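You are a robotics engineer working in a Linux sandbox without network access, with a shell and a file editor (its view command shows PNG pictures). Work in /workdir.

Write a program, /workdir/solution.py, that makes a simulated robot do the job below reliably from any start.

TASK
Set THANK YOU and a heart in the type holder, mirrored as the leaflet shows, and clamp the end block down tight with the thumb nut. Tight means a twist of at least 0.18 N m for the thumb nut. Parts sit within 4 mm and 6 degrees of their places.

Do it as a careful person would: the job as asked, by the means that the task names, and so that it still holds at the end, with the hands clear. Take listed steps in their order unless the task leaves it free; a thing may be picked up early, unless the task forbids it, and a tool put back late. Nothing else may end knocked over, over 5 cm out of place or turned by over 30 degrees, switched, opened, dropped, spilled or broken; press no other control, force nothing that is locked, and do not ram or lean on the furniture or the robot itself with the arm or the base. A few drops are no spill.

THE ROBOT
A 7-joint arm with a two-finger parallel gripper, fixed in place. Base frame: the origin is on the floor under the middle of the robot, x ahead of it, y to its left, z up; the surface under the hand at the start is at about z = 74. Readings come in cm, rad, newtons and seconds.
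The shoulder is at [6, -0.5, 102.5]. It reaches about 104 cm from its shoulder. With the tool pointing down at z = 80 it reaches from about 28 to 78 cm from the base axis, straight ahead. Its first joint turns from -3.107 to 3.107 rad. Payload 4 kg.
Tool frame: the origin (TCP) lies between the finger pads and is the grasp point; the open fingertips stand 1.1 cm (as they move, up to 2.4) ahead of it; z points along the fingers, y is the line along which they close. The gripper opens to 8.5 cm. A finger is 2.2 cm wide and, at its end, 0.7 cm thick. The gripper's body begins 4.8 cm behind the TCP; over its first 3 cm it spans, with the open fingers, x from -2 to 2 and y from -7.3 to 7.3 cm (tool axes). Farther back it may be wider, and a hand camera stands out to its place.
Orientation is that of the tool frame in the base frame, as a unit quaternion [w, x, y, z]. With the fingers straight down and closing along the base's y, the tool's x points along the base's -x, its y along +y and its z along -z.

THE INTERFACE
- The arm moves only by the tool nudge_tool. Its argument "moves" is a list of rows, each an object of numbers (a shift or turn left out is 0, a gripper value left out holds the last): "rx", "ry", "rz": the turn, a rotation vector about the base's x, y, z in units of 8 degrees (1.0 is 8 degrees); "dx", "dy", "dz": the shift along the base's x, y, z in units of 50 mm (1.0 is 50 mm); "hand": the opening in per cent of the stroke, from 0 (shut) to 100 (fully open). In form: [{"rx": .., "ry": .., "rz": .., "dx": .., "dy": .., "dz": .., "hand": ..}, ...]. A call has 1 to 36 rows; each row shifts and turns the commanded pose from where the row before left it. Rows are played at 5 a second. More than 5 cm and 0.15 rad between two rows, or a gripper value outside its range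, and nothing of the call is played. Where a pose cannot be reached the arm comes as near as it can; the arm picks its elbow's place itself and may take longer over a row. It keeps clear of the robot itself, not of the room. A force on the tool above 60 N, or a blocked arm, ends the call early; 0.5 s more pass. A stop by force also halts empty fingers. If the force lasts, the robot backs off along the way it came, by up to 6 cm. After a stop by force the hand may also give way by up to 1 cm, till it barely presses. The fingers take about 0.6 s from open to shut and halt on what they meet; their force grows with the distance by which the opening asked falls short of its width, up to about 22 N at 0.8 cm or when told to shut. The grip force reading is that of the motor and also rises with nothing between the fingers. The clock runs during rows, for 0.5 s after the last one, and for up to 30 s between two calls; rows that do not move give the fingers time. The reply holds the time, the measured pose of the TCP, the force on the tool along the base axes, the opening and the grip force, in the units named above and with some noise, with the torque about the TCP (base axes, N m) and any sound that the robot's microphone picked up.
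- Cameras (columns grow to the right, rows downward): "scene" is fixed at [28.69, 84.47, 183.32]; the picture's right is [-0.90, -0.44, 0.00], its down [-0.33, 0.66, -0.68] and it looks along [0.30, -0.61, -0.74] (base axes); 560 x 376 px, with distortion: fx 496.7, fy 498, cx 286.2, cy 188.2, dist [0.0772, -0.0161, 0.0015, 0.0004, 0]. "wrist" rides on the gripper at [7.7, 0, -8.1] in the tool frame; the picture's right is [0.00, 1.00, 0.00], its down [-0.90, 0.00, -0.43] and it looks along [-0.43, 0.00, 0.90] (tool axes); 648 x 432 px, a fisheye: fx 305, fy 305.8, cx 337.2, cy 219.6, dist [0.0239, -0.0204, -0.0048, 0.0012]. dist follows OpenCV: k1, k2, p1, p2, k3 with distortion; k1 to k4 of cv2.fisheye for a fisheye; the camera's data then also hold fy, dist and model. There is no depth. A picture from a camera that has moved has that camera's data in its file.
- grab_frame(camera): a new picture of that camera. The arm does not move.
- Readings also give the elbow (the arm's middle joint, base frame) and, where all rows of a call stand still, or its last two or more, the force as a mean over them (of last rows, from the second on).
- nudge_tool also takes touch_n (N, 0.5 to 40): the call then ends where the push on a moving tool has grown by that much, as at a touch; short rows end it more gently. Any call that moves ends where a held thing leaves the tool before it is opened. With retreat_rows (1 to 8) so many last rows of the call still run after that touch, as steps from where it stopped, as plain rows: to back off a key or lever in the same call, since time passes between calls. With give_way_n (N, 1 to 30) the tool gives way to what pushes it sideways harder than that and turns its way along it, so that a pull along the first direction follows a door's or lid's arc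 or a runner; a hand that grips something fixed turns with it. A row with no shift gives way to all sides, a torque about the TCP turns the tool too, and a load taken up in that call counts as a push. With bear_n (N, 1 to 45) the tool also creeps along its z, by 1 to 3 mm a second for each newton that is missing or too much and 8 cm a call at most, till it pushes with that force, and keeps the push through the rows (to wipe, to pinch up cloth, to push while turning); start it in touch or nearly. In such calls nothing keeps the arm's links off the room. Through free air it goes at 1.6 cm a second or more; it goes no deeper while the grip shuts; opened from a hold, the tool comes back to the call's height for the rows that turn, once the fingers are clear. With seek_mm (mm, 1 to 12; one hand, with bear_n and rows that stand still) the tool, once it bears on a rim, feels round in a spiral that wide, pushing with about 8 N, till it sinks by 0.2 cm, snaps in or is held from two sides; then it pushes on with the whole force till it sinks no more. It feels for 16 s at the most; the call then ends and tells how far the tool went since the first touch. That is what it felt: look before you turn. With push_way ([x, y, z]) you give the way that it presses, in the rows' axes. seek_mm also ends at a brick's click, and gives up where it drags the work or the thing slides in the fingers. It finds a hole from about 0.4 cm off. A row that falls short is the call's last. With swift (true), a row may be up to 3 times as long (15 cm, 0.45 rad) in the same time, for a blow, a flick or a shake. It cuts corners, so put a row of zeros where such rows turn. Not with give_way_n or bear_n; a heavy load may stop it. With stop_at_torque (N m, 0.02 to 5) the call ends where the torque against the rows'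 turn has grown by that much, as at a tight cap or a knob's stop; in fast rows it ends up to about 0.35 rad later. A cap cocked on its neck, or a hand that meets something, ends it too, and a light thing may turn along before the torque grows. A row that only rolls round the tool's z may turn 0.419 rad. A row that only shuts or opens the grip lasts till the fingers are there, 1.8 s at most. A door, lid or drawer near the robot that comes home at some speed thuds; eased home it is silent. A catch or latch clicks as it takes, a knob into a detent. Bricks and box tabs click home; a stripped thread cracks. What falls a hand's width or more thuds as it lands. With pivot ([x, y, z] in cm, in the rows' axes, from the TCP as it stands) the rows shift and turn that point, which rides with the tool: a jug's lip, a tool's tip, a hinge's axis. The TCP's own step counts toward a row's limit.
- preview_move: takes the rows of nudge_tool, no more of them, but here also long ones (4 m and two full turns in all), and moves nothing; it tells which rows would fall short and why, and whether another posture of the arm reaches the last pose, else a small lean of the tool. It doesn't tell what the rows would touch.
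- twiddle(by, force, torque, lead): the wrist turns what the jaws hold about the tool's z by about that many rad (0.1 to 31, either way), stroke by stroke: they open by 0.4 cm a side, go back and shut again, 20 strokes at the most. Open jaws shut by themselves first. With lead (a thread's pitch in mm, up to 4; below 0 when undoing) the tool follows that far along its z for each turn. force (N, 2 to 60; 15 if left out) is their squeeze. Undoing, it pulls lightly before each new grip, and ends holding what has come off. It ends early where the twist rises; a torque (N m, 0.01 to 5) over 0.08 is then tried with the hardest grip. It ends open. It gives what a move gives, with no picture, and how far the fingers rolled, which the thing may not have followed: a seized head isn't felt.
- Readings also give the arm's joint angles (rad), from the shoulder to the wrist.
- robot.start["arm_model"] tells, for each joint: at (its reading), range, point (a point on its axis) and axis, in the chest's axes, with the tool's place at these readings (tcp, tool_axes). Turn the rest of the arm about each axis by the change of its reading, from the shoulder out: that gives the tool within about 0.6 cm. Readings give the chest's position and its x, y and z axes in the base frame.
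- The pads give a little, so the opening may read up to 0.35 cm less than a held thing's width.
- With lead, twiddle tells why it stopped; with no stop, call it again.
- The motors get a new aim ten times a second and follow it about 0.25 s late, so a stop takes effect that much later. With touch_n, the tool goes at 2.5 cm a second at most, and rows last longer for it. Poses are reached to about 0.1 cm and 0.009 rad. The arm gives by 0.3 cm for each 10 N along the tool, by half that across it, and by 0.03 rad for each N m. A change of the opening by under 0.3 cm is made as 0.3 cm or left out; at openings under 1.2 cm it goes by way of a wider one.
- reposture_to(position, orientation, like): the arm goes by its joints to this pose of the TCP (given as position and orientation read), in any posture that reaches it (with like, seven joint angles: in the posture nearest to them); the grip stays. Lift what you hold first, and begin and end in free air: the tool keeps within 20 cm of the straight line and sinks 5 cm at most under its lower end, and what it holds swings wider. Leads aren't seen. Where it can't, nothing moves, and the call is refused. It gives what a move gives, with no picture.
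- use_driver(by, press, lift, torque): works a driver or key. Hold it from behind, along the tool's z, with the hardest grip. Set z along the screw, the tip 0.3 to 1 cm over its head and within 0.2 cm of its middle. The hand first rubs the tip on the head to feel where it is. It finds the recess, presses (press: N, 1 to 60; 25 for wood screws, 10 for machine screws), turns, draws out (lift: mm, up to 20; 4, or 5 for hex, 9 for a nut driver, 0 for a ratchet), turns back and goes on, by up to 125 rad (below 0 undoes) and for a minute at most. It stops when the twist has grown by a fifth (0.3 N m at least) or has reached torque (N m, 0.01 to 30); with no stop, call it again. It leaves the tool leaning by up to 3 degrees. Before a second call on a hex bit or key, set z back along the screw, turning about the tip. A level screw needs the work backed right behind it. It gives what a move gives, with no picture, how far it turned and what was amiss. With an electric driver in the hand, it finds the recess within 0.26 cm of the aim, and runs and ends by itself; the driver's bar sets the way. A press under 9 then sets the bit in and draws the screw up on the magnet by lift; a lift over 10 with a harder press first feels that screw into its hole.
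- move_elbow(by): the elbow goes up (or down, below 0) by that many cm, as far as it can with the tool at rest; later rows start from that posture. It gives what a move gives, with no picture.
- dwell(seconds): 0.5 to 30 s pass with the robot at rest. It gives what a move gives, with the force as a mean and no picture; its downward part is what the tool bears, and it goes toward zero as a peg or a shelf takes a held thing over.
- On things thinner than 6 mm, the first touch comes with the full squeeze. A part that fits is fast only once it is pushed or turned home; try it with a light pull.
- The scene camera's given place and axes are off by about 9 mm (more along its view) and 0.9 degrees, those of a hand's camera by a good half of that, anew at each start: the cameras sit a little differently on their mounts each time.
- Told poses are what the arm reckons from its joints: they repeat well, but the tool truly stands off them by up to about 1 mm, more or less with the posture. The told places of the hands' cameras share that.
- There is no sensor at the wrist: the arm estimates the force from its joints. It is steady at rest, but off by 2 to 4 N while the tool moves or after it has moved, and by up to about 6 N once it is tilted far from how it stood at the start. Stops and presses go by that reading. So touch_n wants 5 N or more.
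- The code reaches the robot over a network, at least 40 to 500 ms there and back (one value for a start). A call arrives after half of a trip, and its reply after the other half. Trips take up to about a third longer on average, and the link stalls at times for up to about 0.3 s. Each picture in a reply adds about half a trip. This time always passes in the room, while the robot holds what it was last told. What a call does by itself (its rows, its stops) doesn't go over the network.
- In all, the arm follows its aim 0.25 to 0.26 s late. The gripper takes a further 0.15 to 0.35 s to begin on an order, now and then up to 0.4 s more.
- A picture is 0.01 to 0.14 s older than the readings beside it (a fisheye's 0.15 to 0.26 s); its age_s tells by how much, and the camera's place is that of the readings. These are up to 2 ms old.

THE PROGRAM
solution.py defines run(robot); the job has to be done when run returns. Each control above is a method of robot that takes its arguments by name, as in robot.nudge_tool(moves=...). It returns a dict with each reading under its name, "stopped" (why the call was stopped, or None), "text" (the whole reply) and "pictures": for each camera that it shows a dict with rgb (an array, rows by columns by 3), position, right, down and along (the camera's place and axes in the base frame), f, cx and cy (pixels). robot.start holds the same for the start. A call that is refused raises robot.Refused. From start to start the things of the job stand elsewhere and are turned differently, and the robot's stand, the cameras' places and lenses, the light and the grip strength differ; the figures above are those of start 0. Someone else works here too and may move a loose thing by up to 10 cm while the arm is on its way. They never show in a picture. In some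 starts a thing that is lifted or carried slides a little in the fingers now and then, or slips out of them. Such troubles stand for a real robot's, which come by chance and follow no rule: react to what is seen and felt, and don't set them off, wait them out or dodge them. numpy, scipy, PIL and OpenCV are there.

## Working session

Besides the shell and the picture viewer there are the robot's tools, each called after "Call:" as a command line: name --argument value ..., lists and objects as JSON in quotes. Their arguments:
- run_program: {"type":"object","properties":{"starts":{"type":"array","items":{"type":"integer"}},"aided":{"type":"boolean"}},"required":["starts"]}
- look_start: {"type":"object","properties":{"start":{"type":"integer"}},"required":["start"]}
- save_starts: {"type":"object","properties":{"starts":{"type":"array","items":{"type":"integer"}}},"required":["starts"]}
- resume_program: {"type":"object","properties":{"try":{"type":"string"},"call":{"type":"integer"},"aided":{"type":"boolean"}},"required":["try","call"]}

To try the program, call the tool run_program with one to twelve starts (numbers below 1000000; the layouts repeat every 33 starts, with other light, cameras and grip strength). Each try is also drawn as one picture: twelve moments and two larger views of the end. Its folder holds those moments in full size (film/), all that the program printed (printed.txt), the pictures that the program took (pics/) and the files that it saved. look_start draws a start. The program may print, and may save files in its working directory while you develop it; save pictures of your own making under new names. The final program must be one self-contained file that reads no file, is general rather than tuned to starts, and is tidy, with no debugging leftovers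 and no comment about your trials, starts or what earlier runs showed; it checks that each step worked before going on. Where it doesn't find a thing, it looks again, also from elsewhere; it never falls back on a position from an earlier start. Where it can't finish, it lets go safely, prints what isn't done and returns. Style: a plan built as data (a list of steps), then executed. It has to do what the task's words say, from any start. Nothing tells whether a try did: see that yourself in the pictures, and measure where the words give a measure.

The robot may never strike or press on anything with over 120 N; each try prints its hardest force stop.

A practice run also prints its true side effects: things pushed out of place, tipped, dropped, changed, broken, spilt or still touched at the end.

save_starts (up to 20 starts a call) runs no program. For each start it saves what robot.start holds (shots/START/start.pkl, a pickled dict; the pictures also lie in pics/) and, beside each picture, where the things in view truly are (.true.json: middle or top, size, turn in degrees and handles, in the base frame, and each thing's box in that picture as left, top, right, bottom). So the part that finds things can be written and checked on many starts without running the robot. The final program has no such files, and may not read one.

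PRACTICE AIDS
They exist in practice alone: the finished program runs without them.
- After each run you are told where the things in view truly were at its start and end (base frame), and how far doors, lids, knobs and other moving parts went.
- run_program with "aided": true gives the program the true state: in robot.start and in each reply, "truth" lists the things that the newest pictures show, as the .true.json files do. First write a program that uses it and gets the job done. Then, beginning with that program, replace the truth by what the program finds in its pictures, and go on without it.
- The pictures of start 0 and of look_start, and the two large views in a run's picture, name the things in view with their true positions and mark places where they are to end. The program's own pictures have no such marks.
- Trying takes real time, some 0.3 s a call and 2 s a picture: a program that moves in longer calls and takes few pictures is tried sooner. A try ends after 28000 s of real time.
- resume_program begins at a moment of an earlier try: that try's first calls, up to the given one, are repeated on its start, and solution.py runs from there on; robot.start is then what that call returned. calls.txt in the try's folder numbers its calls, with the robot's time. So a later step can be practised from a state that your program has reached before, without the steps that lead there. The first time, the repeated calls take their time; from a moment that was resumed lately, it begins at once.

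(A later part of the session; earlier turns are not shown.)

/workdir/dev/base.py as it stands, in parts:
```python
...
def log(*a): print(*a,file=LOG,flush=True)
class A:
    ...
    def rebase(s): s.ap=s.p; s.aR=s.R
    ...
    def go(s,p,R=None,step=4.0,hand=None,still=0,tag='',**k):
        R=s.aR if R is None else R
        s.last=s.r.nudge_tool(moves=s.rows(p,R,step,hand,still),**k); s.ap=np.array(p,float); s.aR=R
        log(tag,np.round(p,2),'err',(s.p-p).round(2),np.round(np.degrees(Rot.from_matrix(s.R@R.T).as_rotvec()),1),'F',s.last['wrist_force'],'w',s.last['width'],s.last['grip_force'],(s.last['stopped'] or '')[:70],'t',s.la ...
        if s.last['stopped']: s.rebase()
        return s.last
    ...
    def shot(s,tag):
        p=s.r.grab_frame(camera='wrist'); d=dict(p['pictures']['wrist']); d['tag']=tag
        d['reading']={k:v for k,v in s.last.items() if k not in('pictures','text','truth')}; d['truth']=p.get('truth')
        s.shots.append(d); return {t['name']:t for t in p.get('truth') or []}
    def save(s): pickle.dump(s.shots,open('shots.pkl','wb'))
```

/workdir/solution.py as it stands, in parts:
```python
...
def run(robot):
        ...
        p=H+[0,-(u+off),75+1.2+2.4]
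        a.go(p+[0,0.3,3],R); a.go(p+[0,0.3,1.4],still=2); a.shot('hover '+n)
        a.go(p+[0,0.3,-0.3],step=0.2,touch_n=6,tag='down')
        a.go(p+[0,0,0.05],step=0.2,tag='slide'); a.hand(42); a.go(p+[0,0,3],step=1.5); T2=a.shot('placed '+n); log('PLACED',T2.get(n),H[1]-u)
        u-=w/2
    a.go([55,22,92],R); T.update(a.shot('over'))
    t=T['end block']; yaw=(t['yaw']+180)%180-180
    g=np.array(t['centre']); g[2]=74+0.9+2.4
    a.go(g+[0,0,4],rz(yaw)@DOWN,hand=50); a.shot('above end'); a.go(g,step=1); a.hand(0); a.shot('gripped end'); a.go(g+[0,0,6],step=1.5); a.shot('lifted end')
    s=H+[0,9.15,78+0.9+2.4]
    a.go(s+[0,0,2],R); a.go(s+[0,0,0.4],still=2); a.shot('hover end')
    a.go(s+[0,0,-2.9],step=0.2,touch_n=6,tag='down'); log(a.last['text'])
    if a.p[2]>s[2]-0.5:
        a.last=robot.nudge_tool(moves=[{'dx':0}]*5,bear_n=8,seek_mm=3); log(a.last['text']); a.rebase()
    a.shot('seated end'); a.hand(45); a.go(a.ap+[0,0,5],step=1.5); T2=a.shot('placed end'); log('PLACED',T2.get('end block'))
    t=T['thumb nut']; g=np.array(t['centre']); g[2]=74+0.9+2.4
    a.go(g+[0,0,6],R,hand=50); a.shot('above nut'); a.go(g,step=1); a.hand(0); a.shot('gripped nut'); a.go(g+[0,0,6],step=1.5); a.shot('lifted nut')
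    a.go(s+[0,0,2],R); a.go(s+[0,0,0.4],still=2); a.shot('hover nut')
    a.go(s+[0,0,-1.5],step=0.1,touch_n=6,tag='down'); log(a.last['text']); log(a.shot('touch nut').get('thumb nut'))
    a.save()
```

Call:
run_program --starts '[5]' --aided true

```text
start 5: the program ran to its end; ended at 232 s after 184 calls; force stops 0; side effects: type nut is still touched; picture: runs/006_start5/film.png
truly, at the start (base frame, cm): letter t block middle [56.1, -16.8, 75.7], turned -102.0 degrees; letter h block middle [48.2, -10.5, 75.7], turned -102.0 degrees; letter a block middle [54.5, -2.4, 75.7], turned -102.0 degrees; letter n block middle [50.1, -1.5, 75.7], turned -102.0 degrees; letter k block middle [58.0, -7.8, 75.7], turned -102.0 degrees; blank space block middle [51.7, -15.9, 75.4], turned -102.0 degrees; letter y block middle [49.2, -6.0, 75.7], turned -102.0 degrees; letter o block middle [58.9, -3.3, 75.7], turned -102.0 degrees; letter u block middle [52.6, -11.4, 75.7], turned -102.0 degrees; heart type block middle [55.2, -21.3, 75.7], turned -102.0 degrees; end block middle [50.6, 17.0, 74.8], turned -62.0 degrees; thumb nut middle [51.0, 32.9, 74.8], turned 96.0 degrees; type holder middle [63.0, 17.2, 76.0], turned -90.0 degrees
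truly, at the end (base frame, cm): letter t block middle [63.0, 7.7, 76.4], turned -90.0 degrees; letter h block middle [63.0, 9.4, 76.4], turned -90.0 degrees; letter a block middle [63.0, 11.3, 76.4], turned -90.0 degrees; letter n block middle [62.9, 13.2, 76.4], turned -90.0 degrees; letter k block middle [63.0, 15.0, 76.4], turned -90.0 degrees; blank space block middle [63.0, 16.4, 76.1], turned -90.0 degrees; letter y block middle [62.9, 17.8, 76.4], turned -90.0 degrees; letter o block middle [62.9, 19.6, 76.4], turned -90.0 degrees; letter u block middle [62.9, 21.5, 76.4], turned -90.0 degrees; heart type block middle [62.9, 23.4, 76.4], turned -90.0 degrees; end block middle [62.9, 26.3, 76.0], turned -90.0 degrees; thumb nut middle [62.9, 26.4, 78.2], turned 94.0 degrees; type holder middle [63.0, 17.2, 76.0], turned -90.0 degrees; leaflet middle [90.7, 28.3, 87.3], turned -99.0 degrees; letter v block middle [53.6, -6.9, 75.7], turned -102.0 degrees; letter e block middle [57.0, -12.3, 75.7], turned -102.0 degrees
```

```bash
cd /workdir; grep -v "^chest\|^joint\|^elbow\|^orient\|^wrist_\|^grip_" runs/006_start5/log.txt | cut -c1-210 | awk 'NR<30' ; echo ...; grep "^down\|^slide" runs/006_start5/log.txt | cut -c1-130; echo; grep -v "^chest\|^joint\|^elbow\|^orient\|^wrist_\|^grip_" runs/006_start5/log.txt | cut -c1-200 | tail -32
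```

```text
time: 3.5
position: [54.99, 10.0, 97.97]
width: 8.52
 [62 18 95] err [0.   0.   0.01] [-0.1 -0.1  0.1] F [-0.4, 0.2, -1.7] w 3.56 0.0  t 5.3 []
 [58 -8 92] err [ 0.03 -0.01  0.05] [-0.1 -0.2  0. ] F [-0.4, 0.6, -1.5] w 3.56 0.1  t 8.2 []
letter t block [ 56.2  -16.31  81.1 ] err [0.05 0.01 0.08] [-0.1 -0.2 -0. ] F [0.9, -0.1, -0.9] w 3.56 0.0  t 10.2 []
 [ 56.2  -16.31  78.1 ] err [-0.02  0.04 -0.01] [-0.3 -0.1 -0. ] F [0.2, 0.5, -0.6] w 3.56 0.0  t 11.9 []
hand 0 2.41 40.1 [0.6, 0.3, -0.4] [56.19, -16.27, 78.14]
 [ 56.2  -16.31  81.6 ] err [0.03 0.01 0.11] [-0.2 -0.1 -0. ] F [0.8, 1.0, -1.2] w 2.41 40.0  t 15.0 []
 [63.    8.47 81.6 ] err [0.04 0.09 0.1 ] [-0.5 -0.2  0. ] F [-1.1, 0.7, -2.2] w 2.41 39.8  t 17.5 []
 [63.    8.47 80.  ] err [0.   0.03 0.07] [-0.4 -0.2 -0.2] F [-0.1, -1.2, -2.7] w 2.41 40.3  t 18.9 []
down [63.    8.47 78.3 ] err [0.04 0.01 0.57] [-0.4 -0.2 -0.2] F [-0.1, 1.1, -0.7] w 2.41 39.6 stopped in row 9: the force on the tool changed by as much as was aske t 22.1 []
slide [63.    8.17 78.65] err [0.04 0.12 0.2 ] [ 0.2 -0.2  0.2] F [-0.8, 1.6, 2.0] w 2.41 40.0  t 23.2 []
hand 42 3.6 0.0 [0.2, 0.6, -1.7] [63.03, 8.24, 78.85]
 [63.    8.17 81.6 ] err [-0.01  0.08  0.04] [0.  0.  0.1] F [0.8, 0.1, -1.4] w 3.6 0.0  t 26.2 []
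PLACED {'name': 'letter t block', 'centre': [63.0, 7.7, 76.4], 'size': [1.5, 2.4, 2.3], 'yaw': -90.0, 'tilt': 0, 'foot_top_z': [75.2, 77.5]} 7.669999999999998
letter h block [ 48.27 -10.16  81.1 ] err [-0.01  0.05  0.05] [ 0.1 -0.2  0.4] F [0.5, 0.5, -0.8] w 3.6 0.1  t 28.6 []
 [ 48.27 -10.16  78.1 ] err [0.05 0.05 0.02] [-0.  -0.2  0.4] F [0.5, 1.2, -1.6] w 3.6 0.0  t 30.3 []
hand 0 2.41 39.5 [-0.1, 1.2, -1.1] [48.28, -10.11, 78.11]
 [ 48.27 -10.16  81.6 ] err [-0.06  0.02  0.01] [-0.  -0.2  0.4] F [-0.5, 0.1, -1.9] w 2.41 39.7  t 33.4 []
 [63.    9.99 81.6 ] err [-0.01  0.02 -0.04] [ 0.2 -0.2  0.1] F [0.1, 0.7, -2.4] w 2.41 39.5  t 36.1 []
 [63.    9.99 80.  ] err [-0.04  0.1   0.03] [0.1 0.1 0.2] F [0.3, 0.4, -1.6] w 2.41 39.9  t 37.5 []
down [63.    9.99 78.3 ] err [-0.01  0.03  0.49] [0.1 0.1 0.2] F [0.2, 0.8, -0.8] w 2.41 39.5 stopped in row 9: the force on the tool changed by as much as was aske t 40.7 []
slide [63.    9.69 78.65] err [0.   0.05 0.15] [ 0.1 -0.1 -0. ] F [1.8, 1.8, 1.7] w 2.41 39.3  t 41.9 []
hand 42 3.6 0.0 [1.0, 1.0, -0.2] [62.97, 9.73, 78.63]
 [63.    9.69 81.6 ] err [-0.05  0.02  0.03] [ 0.1 -0.1 -0. ] F [0.4, -0.5, -1.1] w 3.6 0.1  t 44.4 []
PLACED {'name': 'letter h block', 'centre': [63.0, 9.4, 76.4], 'size': [1.8, 2.4, 2.3], 'yaw': -90.0, 'tilt': 0, 'foot_top_z': [75.2, 77.5]} 9.339999999999998
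letter a block [54.55 -2.16 81.1 ] err [-0.05 -0.02  0.05] [ 0.3 -0.4 -0. ] F [1.3, 0.8, -1.9] w 3.6 0.0  t 46.4 []
 [54.55 -2.16 78.1 ] err [-0.04 -0.    0.06] [ 0.1 -0.3  0.1] F [0.4, -1.0, 0.1] w 3.6 0.0  t 48.2 []
...
down [63.    8.47 78.3 ] err [0.04 0.01 0.57] [-0.4 -0.2 -0.2] F [-0.1, 1.1, -0.7] w 2.41 39.6 stopped in row 9: the force on the 
slide [63.    8.17 78.65] err [0.04 0.12 0.2 ] [ 0.2 -0.2  0.2] F [-0.8, 1.6, 2.0] w 2.41 40.0  t 23.2 []
down [63.    9.99 78.3 ] err [-0.01  0.03  0.49] [0.1 0.1 0.2] F [0.2, 0.8, -0.8] w 2.41 39.5 stopped in row 9: the force on the t
slide [63.    9.69 78.65] err [0.   0.05 0.15] [ 0.1 -0.1 -0. ] F [1.8, 1.8, 1.7] w 2.41 39.3  t 41.9 []
down [63.   11.81 78.3 ] err [0.02 0.01 0.52] [0.1 0.1 0. ] F [-0.3, 1.1, -0.4] w 2.41 39.6 stopped in row 9: the force on the too
slide [63.   11.51 78.65] err [-0.02 -0.07  0.16] [ 0.2 -0.2 -0. ] F [0.5, 1.1, 0.2] w 2.41 39.9  t 59.4 []
down [63.   13.83 78.3 ] err [ 0.   -0.01  0.52] [ 0.1 -0.2 -0.2] F [1.4, 0.3, -1.0] w 2.41 40.2 stopped in row 9: the force on th
slide [63.   13.53 78.65] err [-0.01  0.06  0.19] [ 0.1 -0.1  0. ] F [0.8, 2.1, 2.0] w 2.41 39.9  t 77.3 []
down [63.   15.65 78.3 ] err [-0.01 -0.03  0.53] [-0.1  0.2  0. ] F [0.0, -0.4, -0.1] w 2.41 40.5 stopped in row 9: the force on t
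slide [63.   15.35 78.65] err [0.   0.06 0.18] [ 0.1 -0.1 -0. ] F [0.1, 1.2, 2.9] w 2.41 39.8  t 95.4 []
down [63.   17.37 78.3 ] err [-0.03 -0.05  0.44] [ 0.1 -0.2  0. ] F [0.2, 0.1, -0.5] w 2.41 39.6 stopped in row 9: the force on th
slide [63.   17.07 78.65] err [0.04 0.08 0.09] [-0.   0.   0.1] F [0.0, 1.2, 1.8] w 2.41 39.8  t 114.8 []
down [63.   18.49 78.3 ] err [0.03 0.05 0.51] [ 0.2 -0.1  0.1] F [0.2, 1.6, -0.7] w 2.41 39.7 stopped in row 9: the force on the t
slide [63.   18.19 78.65] err [0.   0.07 0.15] [0. 0. 0.] F [0.7, 3.2, 1.4] w 2.41 39.8  t 133.2 []
down [63.   20.11 78.3 ] err [ 0.02 -0.01  0.52] [-0.4  0.2  0. ] F [-0.1, -1.0, 0.1] w 2.41 39.9 stopped in row 9: the force on t
slide [63.   19.81 78.65] err [-0.04  0.03  0.14] [ 0.1 -0.1  0. ] F [1.0, 0.6, 2.6] w 2.41 39.9  t 150.9 []
down [63.   22.13 78.3 ] err [0.   0.01 0.47] [ 0.2 -0.   0. ] F [0.0, -0.1, -0.1] w 2.41 40.0 stopped in row 9: the force on the 
slide [63.   21.83 78.65] err [-0.04  0.06  0.11] [ 0.1 -0.1 -0. ] F [0.7, 1.3, 0.6] w 2.41 40.0  t 170.6 []
down [63.   23.85 78.3 ] err [ 0.04 -0.03  0.41] [-0.1  0.1  0. ] F [-1.9, 0.8, -0.7] w 2.41 39.8 stopped in row 9: the force on t
slide [63.   23.55 78.65] err [-0.04  0.02  0.09] [ 0.  -0.2  0. ] F [0.8, 2.7, -2.6] w 2.41 39.6  t 192.3 []
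down [63.   26.35 78.4 ] err [-0.03  0.01  0.16] [ 0.2 -0.3  0. ] F [2.8, 2.2, 0.7] w 2.41 40.1  t 212.2 []
down [63.   26.35 79.8 ] err [-0.06 -0.01  1.03] [ 0.1 -0.2  0. ] F [0.0, 0.2, 0.0] w 2.6 39.7 stopped in row 15: the force on the

 [63.   23.85 80.  ] err [-0.05 -0.01 -0.1 ] [-0.2  0.1  0. ] F [0.1, -0.3, -1.5] w 2.41 39.2  t 187.9 []
down [63.   23.85 78.3 ] err [ 0.04 -0.03  0.41] [-0.1  0.1  0. ] F [-1.9, 0.8, -0.7] w 2.41 39.8 stopped in row 9: the force on the tool changed by as much as was aske t 191.1 []
slide [63.   23.55 78.65] err [-0.04  0.02  0.09] [ 0.  -0.2  0. ] F [0.8, 2.7, -2.6] w 2.41 39.6  t 192.3 []
hand 42 3.6 0.1 [-1.3, 1.1, -1.4] [62.87, 23.53, 78.65]
 [63.   23.55 81.6 ] err [-0.07  0.01  0.07] [ 0.  -0.3  0. ] F [1.4, 0.8, -0.8] w 3.6 0.1  t 194.9 []
PLACED {'name': 'heart type block', 'centre': [63.0, 23.4, 76.4], 'size': [2.2, 2.4, 2.3], 'yaw': -90.0, 'tilt': 0, 'foot_top_z': [75.2, 77.5]} 23.4
 [55 22 92] err [-0.18  0.03  0.01] [-0.  -0.3  0. ] F [0.7, 0.0, -1.4] w 3.6 0.1  t 196.8 []
 [50.6 17.  81.3] err [-0.11 -0.01 -0.02] [-0.1 -0.2  0.2] F [-0.2, -0.3, -0.9] w 4.32 0.0  t 198.8 []
 [50.6 17.  77.3] err [-0.08  0.04  0.07] [-0.2 -0.1 -0. ] F [0.1, 0.6, 0.6] w 4.32 0.0  t 200.7 []
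hand 0 2.41 39.7 [-0.1, 0.8, 0.4] [50.53, 17.02, 77.37]
 [50.6 17.  83.3] err [-0.11 -0.01  0.05] [-0.2 -0.1 -0. ] F [0.3, 0.1, -1.5] w 2.41 40.3  t 204.3 []
 [63.   26.35 83.3 ] err [-0.08  0.05  0.05] [-0.1 -0.2  0. ] F [1.2, 0.6, -1.1] w 2.41 39.8  t 206.3 []
 [63.   26.35 81.7 ] err [-0.1  -0.02  0.09] [-0.  -0.2  0. ] F [0.1, 0.2, -1.3] w 2.41 39.4  t 207.7 []
down [63.   26.35 78.4 ] err [-0.03  0.01  0.16] [ 0.2 -0.3  0. ] F [2.8, 2.2, 0.7] w 2.41 40.1  t 212.2 []
time: 212.2
position: [62.97, 26.36, 78.56]
width: 2.41
hand 45 3.83 0.0 [-0.2, -0.2, -0.5] [62.92, 26.32, 78.5]
 [63.   26.35 83.4 ] err [-0.12 -0.01  0.13] [ 0.2 -0.3  0. ] F [-0.3, 0.0, -1.6] w 3.83 0.0  t 215.6 []
PLACED {'name': 'end block', 'centre': [63.0, 26.3, 76.0], 'size': [3.4, 2.4, 1.6], 'yaw': -90.0, 'tilt': 0, 'foot_top_z': [75.2, 76.8]}
 [51.  32.9 83.3] err [-0.14  0.03  0.15] [ 0.1 -0.4  0. ] F [0.9, 1.9, 0.1] w 4.24 0.0  t 217.7 []
 [51.  32.9 77.3] err [-0.1  -0.04  0.1 ] [-0.  -0.2  0. ] F [0.1, 0.7, -0.5] w 4.24 0.1  t 220.1 []
hand 0 2.64 40.1 [0.0, 0.5, -0.1] [50.9, 32.87, 77.45]
 [51.  32.9 83.3] err [-0.08  0.    0.16] [ 0.2 -0.3  0. ] F [0.6, -0.7, -1.9] w 2.64 39.3  t 224.1 []
 [63.   26.35 83.3 ] err [-0.1  -0.05  0.11] [-0.  -0.3  0. ] F [0.1, -0.4, 0.9] w 2.64 39.4  t 226.1 []
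 [63.   26.35 81.7 ] err [-0.11 -0.03  0.17] [-0.  -0.3  0. ] F [0.9, 0.6, -0.7] w 2.64 40.0  t 227.5 []
down [63.   26.35 79.8 ] err [-0.06 -0.01  1.03] [ 0.1 -0.2  0. ] F [0.0, 0.2, 0.0] w 2.6 39.7 stopped in row 15: the force on the tool changed by as much as was ask t 231.5 []
time: 231.5
position: [62.94, 26.34, 80.83]
width: 2.6
stopped in row 15: the force on the tool changed by as much as was asked; the commanded pose now lies on the row's line, as far along as the tool got
{'name': 'thumb nut', 'centre': [62.9, 26.4, 78.2], 'size': [2.7, 2.6, 1.6], 'yaw': 94.0, 'tilt': 0, 'foot_top_z': [77.4, 79.0]}
```

View /workdir/runs/006_start5/film.png

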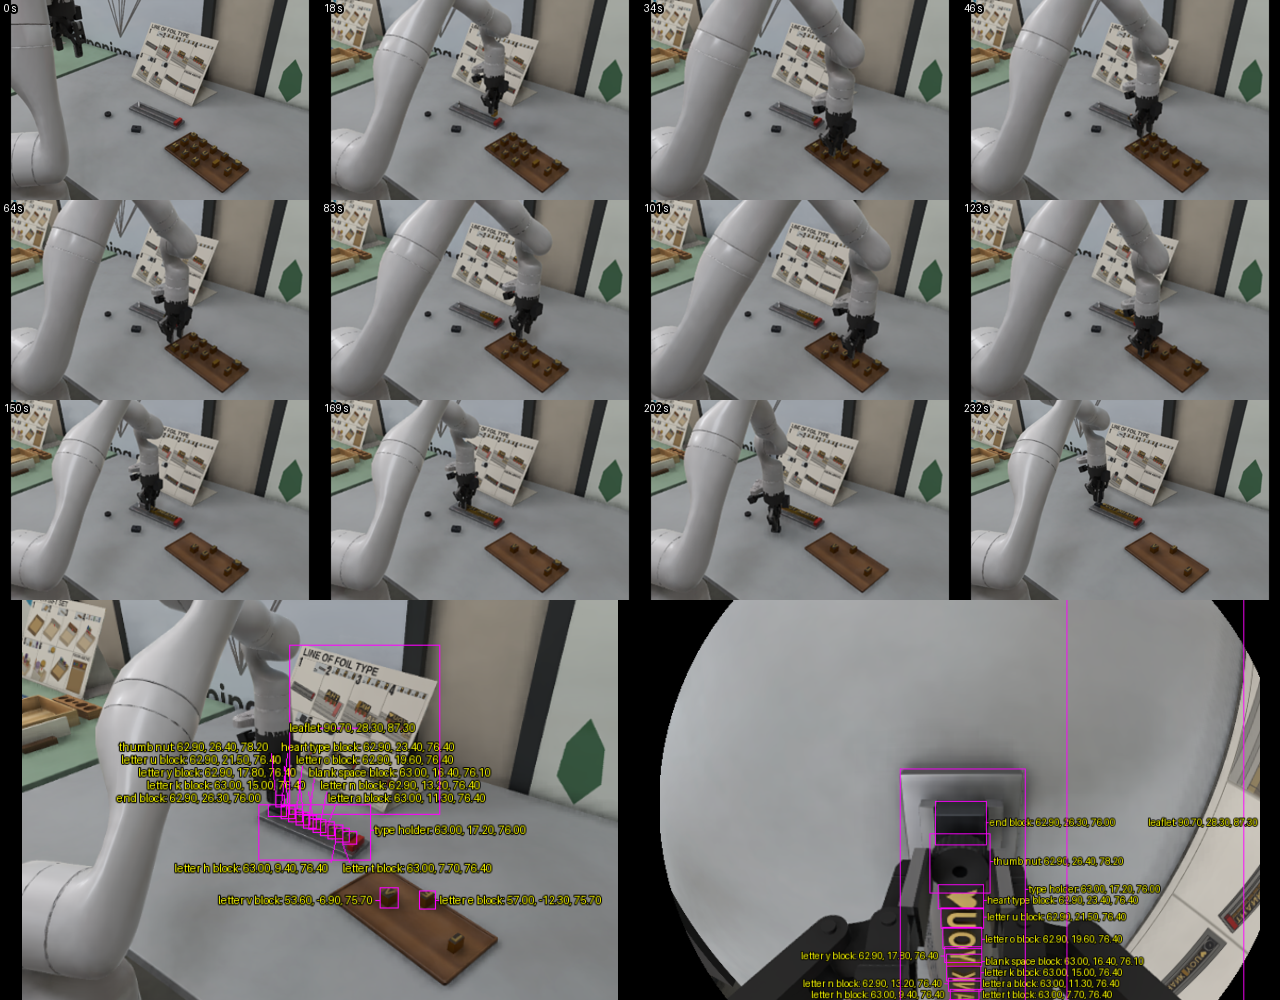

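```bash
cd /workdir; cat > /tmp/main.py <<'E'
def run(robot):
    a=A(robot)
    a.last=robot.dwell(seconds=0.5); a.rebase()
    for k in range(8):
        a.last=robot.twiddle(by=9.42,force=15,torque=0.3,lead=1.0); log(a.last['text']); log({k:v for k,v in a.last.items() if k not in('text','truth')} if k==0 else '')
        log(a.shot('tw').get('thumb nut'))
        if a.last['stopped'] and k>5: break
    a.rebase(); a.go(a.ap+[0,0,5]); a.shot('end')
    a.save()
E
cat dev/base.py /tmp/main.py > solution.py; tail -3 runs/006_start5/calls.txt
```

```text
182 227.7 s grab_frame
183 231.5 s nudge_tool
184 231.7 s grab_frame
```

Call:
resume_program --try "runs/006_start5" --call 184 --aided true

```text
start 5: the program ran to its end; ended at 446 s after 17 calls; force stops 0; side effects: none; picture: runs/007_start5/film.png
truly, at the start (base frame, cm): letter t block middle [56.1, -16.8, 75.7], turned -102.0 degrees; letter h block middle [48.2, -10.5, 75.7], turned -102.0 degrees; letter a block middle [54.5, -2.4, 75.7], turned -102.0 degrees; letter n block middle [50.1, -1.5, 75.7], turned -102.0 degrees; letter k block middle [58.0, -7.8, 75.7], turned -102.0 degrees; blank space block middle [51.7, -15.9, 75.4], turned -102.0 degrees; letter y block middle [49.2, -6.0, 75.7], turned -102.0 degrees; letter o block middle [58.9, -3.3, 75.7], turned -102.0 degrees; letter u block middle [52.6, -11.4, 75.7], turned -102.0 degrees; heart type block middle [55.2, -21.3, 75.7], turned -102.0 degrees; end block middle [50.6, 17.0, 74.8], turned -62.0 degrees; thumb nut middle [51.0, 32.9, 74.8], turned 96.0 degrees; type holder middle [63.0, 17.2, 76.0], turned -90.0 degrees
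truly, at the end (base frame, cm): letter t block middle [63.0, 7.7, 76.4], turned -90.0 degrees; letter h block middle [63.0, 9.4, 76.4], turned -90.0 degrees; letter a block middle [63.0, 11.3, 76.4], turned -90.0 degrees; letter n block middle [63.0, 13.2, 76.4], turned -90.0 degrees; letter k block middle [63.0, 15.0, 76.4], turned -90.0 degrees; blank space block middle [63.0, 16.4, 76.1], turned -90.0 degrees; letter y block middle [62.9, 17.7, 76.4], turned -90.0 degrees; letter o block middle [62.9, 19.6, 76.4], turned -90.0 degrees; letter u block middle [62.9, 21.5, 76.4], turned -90.0 degrees; heart type block middle [62.9, 23.4, 76.4], turned -90.0 degrees; end block middle [62.9, 26.3, 76.0], turned -90.0 degrees; thumb nut middle [63.0, 26.4, 77.6], turned 74.0 degrees; type holder middle [63.0, 17.2, 76.0], turned -90.0 degrees; leaflet middle [90.7, 28.3, 87.3], turned -99.0 degrees; letter v block middle [53.6, -6.9, 75.7], turned -102.0 degrees; letter e block middle [57.0, -12.3, 75.7], turned -102.0 degrees
```

```bash
cd /workdir; grep -v "^chest\|^joint ang\|^elbow\|^wrist_force\|^grip_\|^$" runs/007_start5/log.txt | cut -c1-600 | head -60
```

```text
time: 269.0
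position: [62.94, 26.32, 80.71]
orientation: [0.005, -0.707, 0.707, -0.001]
mean force: [0.72, 0.02, -0.68]
wrist_torque: [0.01, 0.01, 0.05]
width: 4.0
fingers rolled: 9.425
strokes: 4
{'stopped': None, 'time': 269.0, 'position': [62.94, 26.32, 80.71], 'orientation': [0.005, -0.707, 0.707, -0.001], 'wrist_force': [0.8, -0.2, -0.7], 'mean force': [0.72, 0.02, -0.68], 'wrist_torque': [0.01, 0.01, 0.05], 'width': 4.0, 'grip_force': 0.0, 'joint angles': [0.635, 0.995, 0.466, 1.103, -0.433, 1.126, -1.747], 'elbow': [34.89, 20.58, 125.2], 'chest position': [0.03, 0.01, 102.47], 'chest axes': [[1.0, 0.0, 0.0], [0.0, 1.0, 0.0], [0.0, 0.0, 1.0]], 'fingers rolled': 9.425, 'strokes': 4, 'pictures': {}}
{'name': 'thumb nut', 'centre': [62.9, 26.4, 78.0], 'size': [2.7, 2.6, 1.6], 'yaw': -88.0, 'tilt': 0, 'foot_top_z': [77.2, 78.8]}
time: 315.4
position: [62.93, 26.4, 80.62]
orientation: [-0.007, 0.71, -0.704, 0.007]
mean force: [-0.19, -0.82, -1.24]
wrist_torque: [0.08, -0.03, 0.02]
width: 3.87
fingers rolled: 9.425
strokes: 4
{'name': 'thumb nut', 'centre': [62.9, 26.4, 77.9], 'size': [2.7, 2.6, 1.6], 'yaw': 91.0, 'tilt': 0, 'foot_top_z': [77.1, 78.7]}
time: 361.0
position: [62.97, 26.39, 80.54]
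orientation: [-0.012, 0.711, -0.703, 0.013]
mean force: [0.35, 0.52, -0.18]
wrist_torque: [-0.11, 0.09, 0.01]
width: 3.87
fingers rolled: 9.425
strokes: 4
{'name': 'thumb nut', 'centre': [62.9, 26.4, 77.7], 'size': [2.7, 2.6, 1.6], 'yaw': -89.0, 'tilt': 0, 'foot_top_z': [76.9, 78.5]}
time: 407.2
position: [62.91, 26.38, 80.46]
orientation: [-0.018, 0.711, -0.703, 0.016]
mean force: [1.65, 0.14, -0.18]
wrist_torque: [0.09, 0.18, 0.04]
width: 3.87
fingers rolled: 9.425
strokes: 4
{'name': 'thumb nut', 'centre': [63.0, 26.4, 77.6], 'size': [2.7, 2.6, 1.6], 'yaw': 91.0, 'tilt': 0, 'foot_top_z': [76.8, 78.4]}
time: 419.8
position: [62.89, 26.39, 80.46]
orientation: [0.018, -0.643, 0.765, -0.015]
mean force: [-0.41, 0.96, -1.25]
wrist_torque: [-0.05, -0.16, 0.07]
width: 3.87
fingers rolled: 0.017
strokes: 2
stopped: the twist at the wrist rose to the torque asked for
{'name': 'thumb nut', 'centre': [63.0, 26.4, 77.6], 'size': [2.7, 2.6, 1.6], 'yaw': 80.0, 'tilt': 0, 'foot_top_z': [76.8, 78.4]}
time: 431.9
position: [62.91, 26.4, 80.47]
orientation: [0.016, -0.611, 0.791, -0.014]
mean force: [-0.74, 0.15, -2.09]
wrist_torque: [0.06, -0.2, -0.01]
width: 3.87
fingers rolled: 0.035
strokes: 2
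stopped: the twist at the wrist rose to the torque asked for
{'name': 'thumb nut', 'centre': [63.0, 26.4, 77.6], 'size': [2.7, 2.6, 1.6], 'yaw': 75.0, 'tilt': 0, 'foot_top_z': [76.8, 78.4]}
time: 444.0
position: [62.91, 26.41, 80.48]
orientation: [0.016, -0.603, 0.798, -0.012]
```

```bash
cd /workdir; cat > /tmp/t.py <<'E'
import sys,json; sys.path.insert(0,'dev')
from vis import *
L=pickle.load(open('runs/006_start5/shots.pkl','rb')); D={p['tag']:p for p in L}
tags=['above letter t block','lifted letter t block','hover letter t block','above blank space block','lifted blank space block','hover blank space block','placed blank space block','hover heart type block','above end','lifted end','hover end','placed end','above nut','lifted nut','hover nut','touch nut']
ims=[cv2.resize(D[t]['rgb'][170:390,250:430,::-1],None,fx=1.8,fy=1.8,interpolation=cv2.INTER_CUBIC) for t in tags]
ims+= [ims[0]*0]*2
cv2.imwrite('/tmp/a.png',np.vstack([np.hstack(ims[i:i+6]) for i in (0,6,12)]))
out=[]
for i in range(33):
    p=pickle.load(open(f'shots/{i}/start.pkl','rb'))['pictures']['scene']
    R=np.array([p['right'],p['down'],p['along']]); X,Y=np.meshgrid(np.arange(110,25,-0.4),np.arange(75,-45,-0.4),indexing='ij')
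    P=np.stack([X,Y,X*0+74],-1).reshape(-1,3)
    uv=cv2.projectPoints((P-p['position'])@R.T,np.zeros(3),np.zeros(3),np.array([[p['f'],0,p['cx']],[0,p['fy'],p['cy']],[0,0,1]]),np.array(p['dist']))[0].reshape(X.shape+(2,)).astype(np.float32)
    im=cv2.remap(p['rgb'][...,::-1].copy(),uv[...,0],uv[...,1],1)
    cv2.line(im,(0,75),(300,75),(0,0,255),1); cv2.putText(im,str(i),(3,205),0,0.6,(0,255,255),2); out.append(im)
out+=[out[0]*0]*3
cv2.imwrite('/tmp/b.png',np.vstack([np.hstack(out[i:i+6]) for i in range(0,36,6)]))
E
python3 /tmp/t.py
```

```text
(no output)
```

View /tmp/a.png

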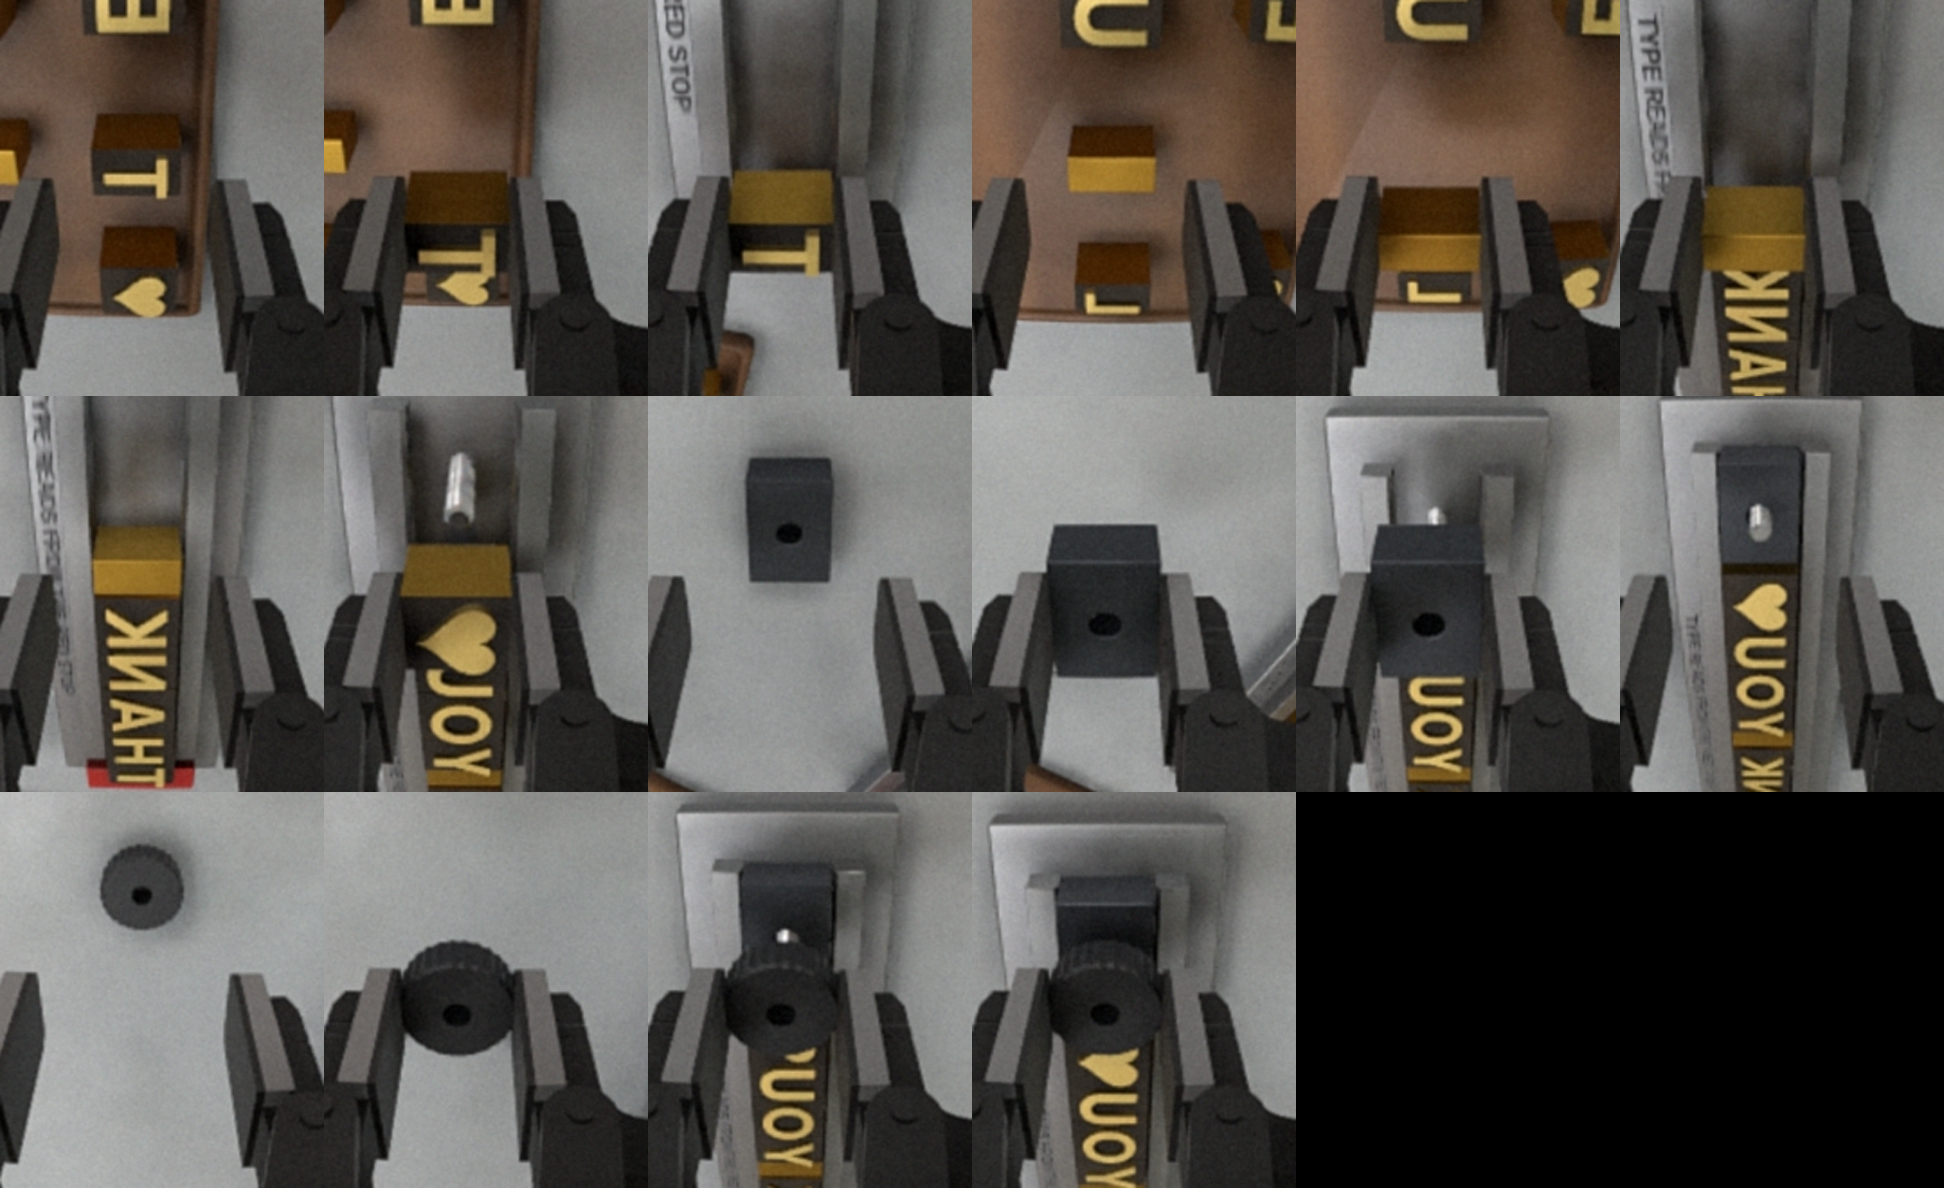

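View /tmp/b.png

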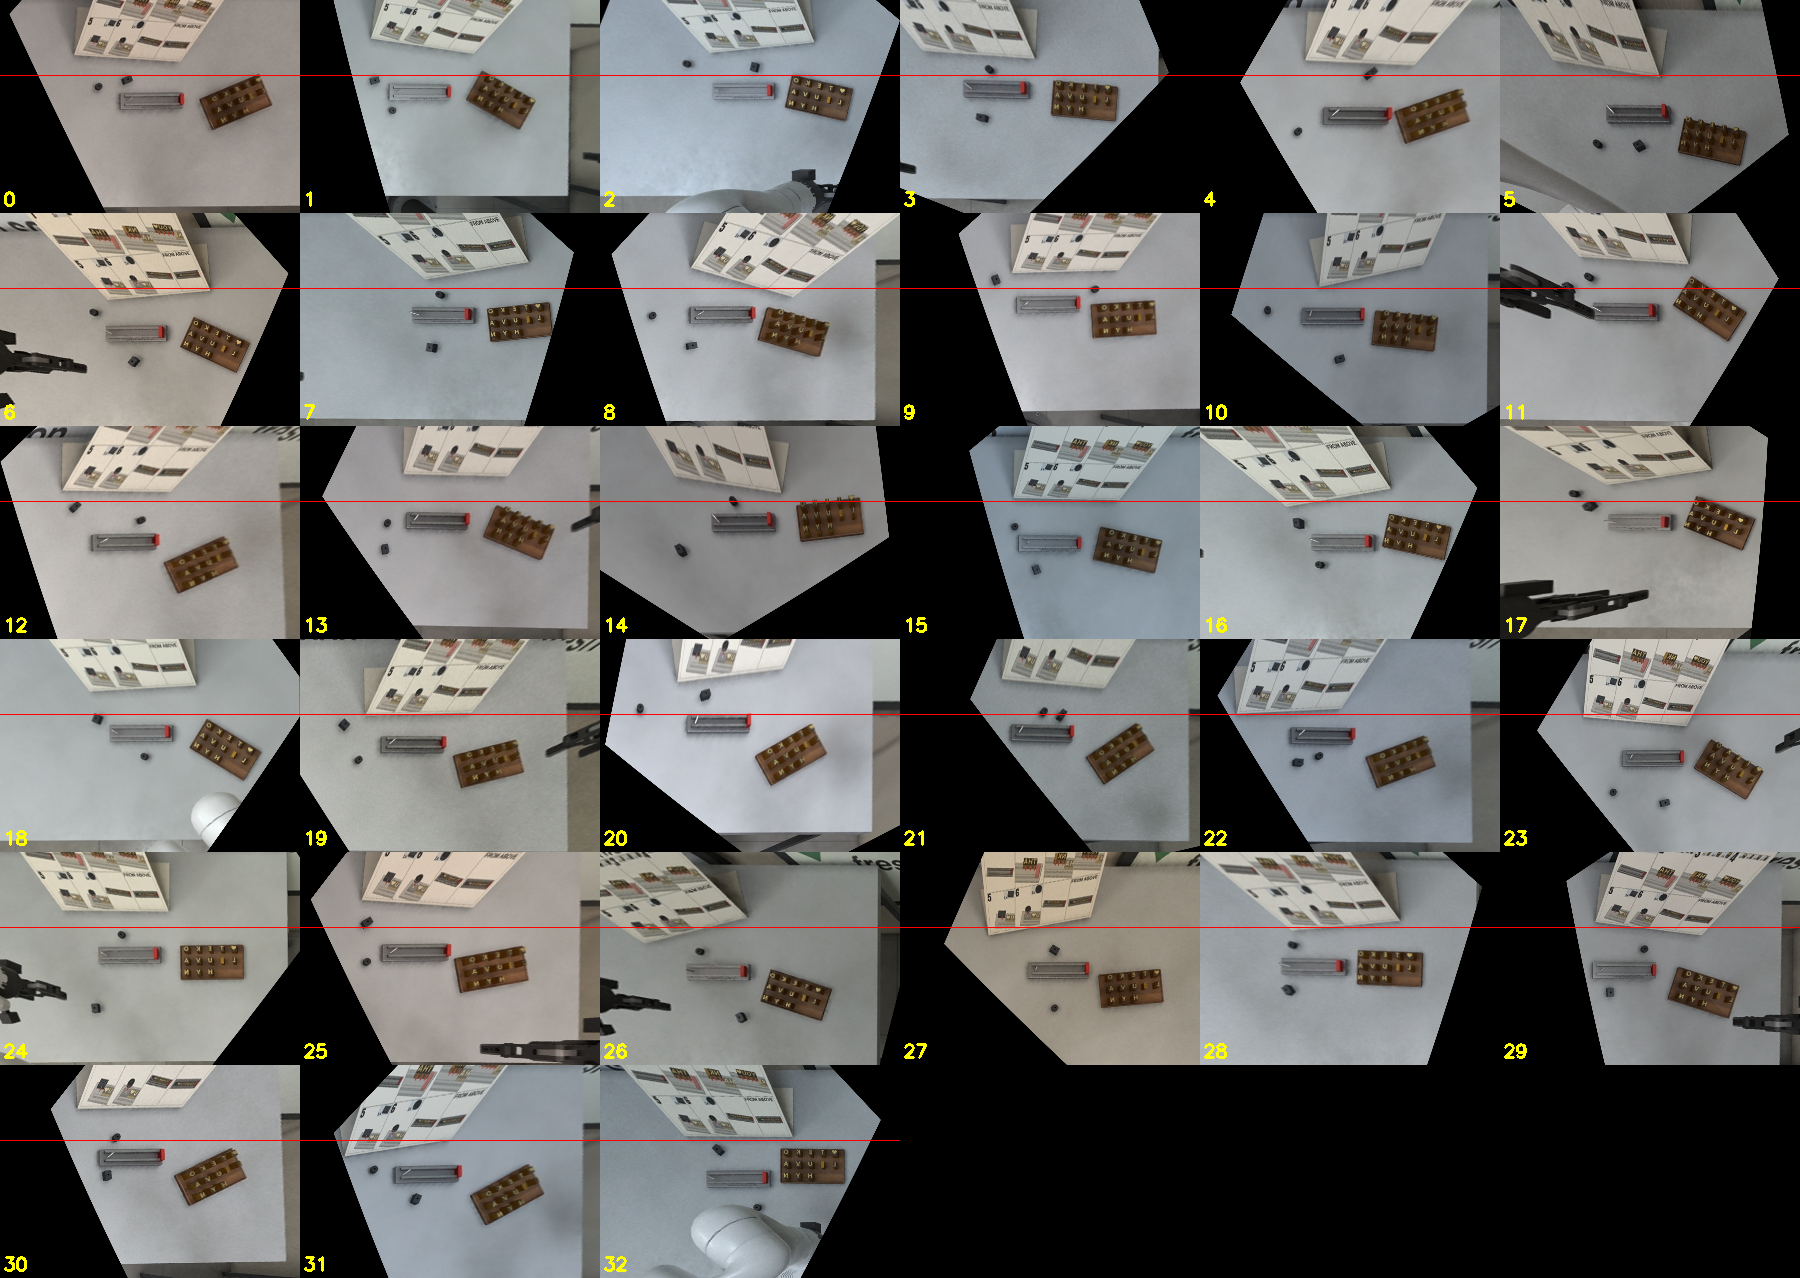

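```bash
cd /workdir; cat > /tmp/t.py <<'E'
import sys,json; sys.path.insert(0,'dev')
from vis import *
res={}
for i in range(33):
    p=pickle.load(open(f'shots/{i}/start.pkl','rb'))['pictures']['scene']
    T={t['name']:t for t in json.load(open(f'shots/{i}/pics/000_scene.true.json'))['things']}
    R=np.array([p['right'],p['down'],p['along']]); K=np.array([[p['f'],0,p['cx']],[0,p['fy'],p['cy']],[0,0,1]])
    def hit(uv,z):
        m=cv2.undistortPoints(np.array([[uv]],float),K,np.array(p['dist']))[0,0]; r=np.r_[m,1]@R; return p['position']+r*(z-p['position'][2])/r[2]
    f=p['rgb'].astype(float); m=(f[...,0]>2.2*f[...,1])&(f[...,0]>2.2*f[...,2])&(f[...,0]>100)&(f[...,1]<1.5*f[...,2]+10)
    lab,n=ndimage.label(m); best=None
    for k in range(1,n+1):
        yx=np.argwhere(lab==k); P=hit(yx.mean(0)[::-1],76.3)
        if 50<P[0]<82 and -5<P[1]<30 and (best is None or len(yx)>best[0]): best=(len(yx),P)
    E=[];W=[]
    for t in T.values():
        if t['size'][0]<4:
            b=t['box']; E.append(np.array(t['centre'])-hit([(b[0]+b[2])/2,(b[1]+b[3])/2],t['centre'][2])); W.append(1/(25+np.sum((t['centre']-best[1])**2)))
    c=best[1]+np.average(E,0,W)+[0,11,0]; c=np.array([round((c[0]-3)/5)*5+3,round((c[1]-2.2)/5)*5+2.2,*(c[:2].round(1))])
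    r=lambda q:round(float(np.hypot(q[0]-6,q[1]+.5)),1)
    T.update({t['name']:t for t in json.load(open(f'shots/{i}/pics/000_wrist.true.json'))['things']})
    print(i,c,'stud r',r(c[:2]+[0,9.15]),'end',r(T['end block']['centre']),'nut',r(T['thumb nut']['centre']),'type',max(r(t['centre']) for n,t in T.items() if n[0] in 'lhb' and 'block' in n))
    res[i]=c[:2]
pickle.dump(res,open('dev/holders.pkl','wb'))
E
python3 /tmp/t.py
```

```text
0 [68.  17.2 68.  17.1] stud r 67.6 end 75.5 nut 77.8 type 72.5
1 [73.  27.2 73.2 26.6] stud r 76.5 end 84.9 nut 70.9 type 72.4
2 [73.  17.2 72.9 17.3] stud r 72.2 end 77.6 nut 87.6 type 70.8
3 [73.  32.2 73.2 32.6] stud r 79.0 end 67.6 nut 82.3 type 69.1
4 [63.  17.2 63.2 17.3] stud r 63.0 end 74.3 nut 64.4 type 67.3
5 [63.  17.2 63.4 17.7] stud r 63.0 end 47.9 nut 56.0 type 53.4
6 [63.  22.2 62.6 22.2] stud r 65.3 end 51.5 nut 76.7 type 60.1
7 [68.  17.2 68.  17.4] stud r 67.6 end 53.7 nut 72.5 type 68.4
8 [68.  27.2 68.1 26.9] stud r 72.1 end 63.5 nut 82.6 type 62.4
9 [73.  17.2 72.9 17.3] stud r 72.2 end 85.9 nut 72.5 type 69.1
10 [68.  22.2 68.4 22.1] stud r 69.7 end 49.3 nut 80.5 type 62.0
11 [68.  22.2 68.2 23. ] stud r 69.7 end 83.5 nut 83.2 type 72.7
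12 [63.  27.2 62.9 27.5] stud r 67.9 end 84.9 nut 68.6 type 56.2
13 [73.  22.2 73.4 21.8] stud r 74.2 end 70.2 nut 78.2 type 70.7
14 [68.  17.2 68.  17.7] stud r 67.6 end 66.8 nut 73.2 type 72.9
15 [63.  17.2 63.3 17. ] stud r 63.0 end 51.9 nut 70.9 type 61.6
16 [63.  17.2 63.  17.6] stud r 63.0 end 73.5 nut 55.0 type 65.9
17 [73.  17.2 73.  17.7] stud r 72.2 end 82.6 nut 89.6 type 74.7
18 [73.  17.2 73.  17.5] stud r 72.2 end 80.6 nut 60.0 type 69.7
19 [68.  32.2 68.3 32. ] stud r 74.8 end 91.8 nut 77.6 type 61.4
20 [73.  27.2 72.9 27.2] stud r 76.5 end 84.8 nut 93.3 type 64.0
21 [73.  17.2 73.3 16.7] stud r 72.2 end 75.1 nut 77.4 type 71.7
22 [73.  27.2 73.  26.8] stud r 76.5 end 67.5 nut 65.5 type 65.7
23 [63.  12.2 63.  11.8] stud r 61.0 end 39.7 nut 52.1 type 62.4
24 [68.  22.2 67.8 22.6] stud r 69.7 end 55.0 nut 74.4 type 66.2
25 [68.  32.2 68.3 32.5] stud r 74.8 end 89.5 nut 77.5 type 61.7
26 [63.  27.2 63.1 27.7] stud r 67.9 end 43.3 nut 73.7 type 55.3
27 [63.  12.2 63.  12.1] stud r 61.0 end 66.7 nut 44.0 type 60.4
28 [63.  27.2 63.1 27.8] stud r 67.9 end 60.7 nut 74.3 type 62.0
29 [63.  27.2 63.3 27.2] stud r 67.9 end 58.6 nut 68.3 type 55.7
30 [73.  22.2 72.9 22.1] stud r 74.2 end 68.0 nut 80.0 type 68.8
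31 [63.  27.2 63.  27.1] stud r 67.9 end 57.1 nut 76.4 type 57.6
32 [63.  17.2 62.8 17.6] stud r 63.0 end 72.9 nut 46.9 type 69.1
```

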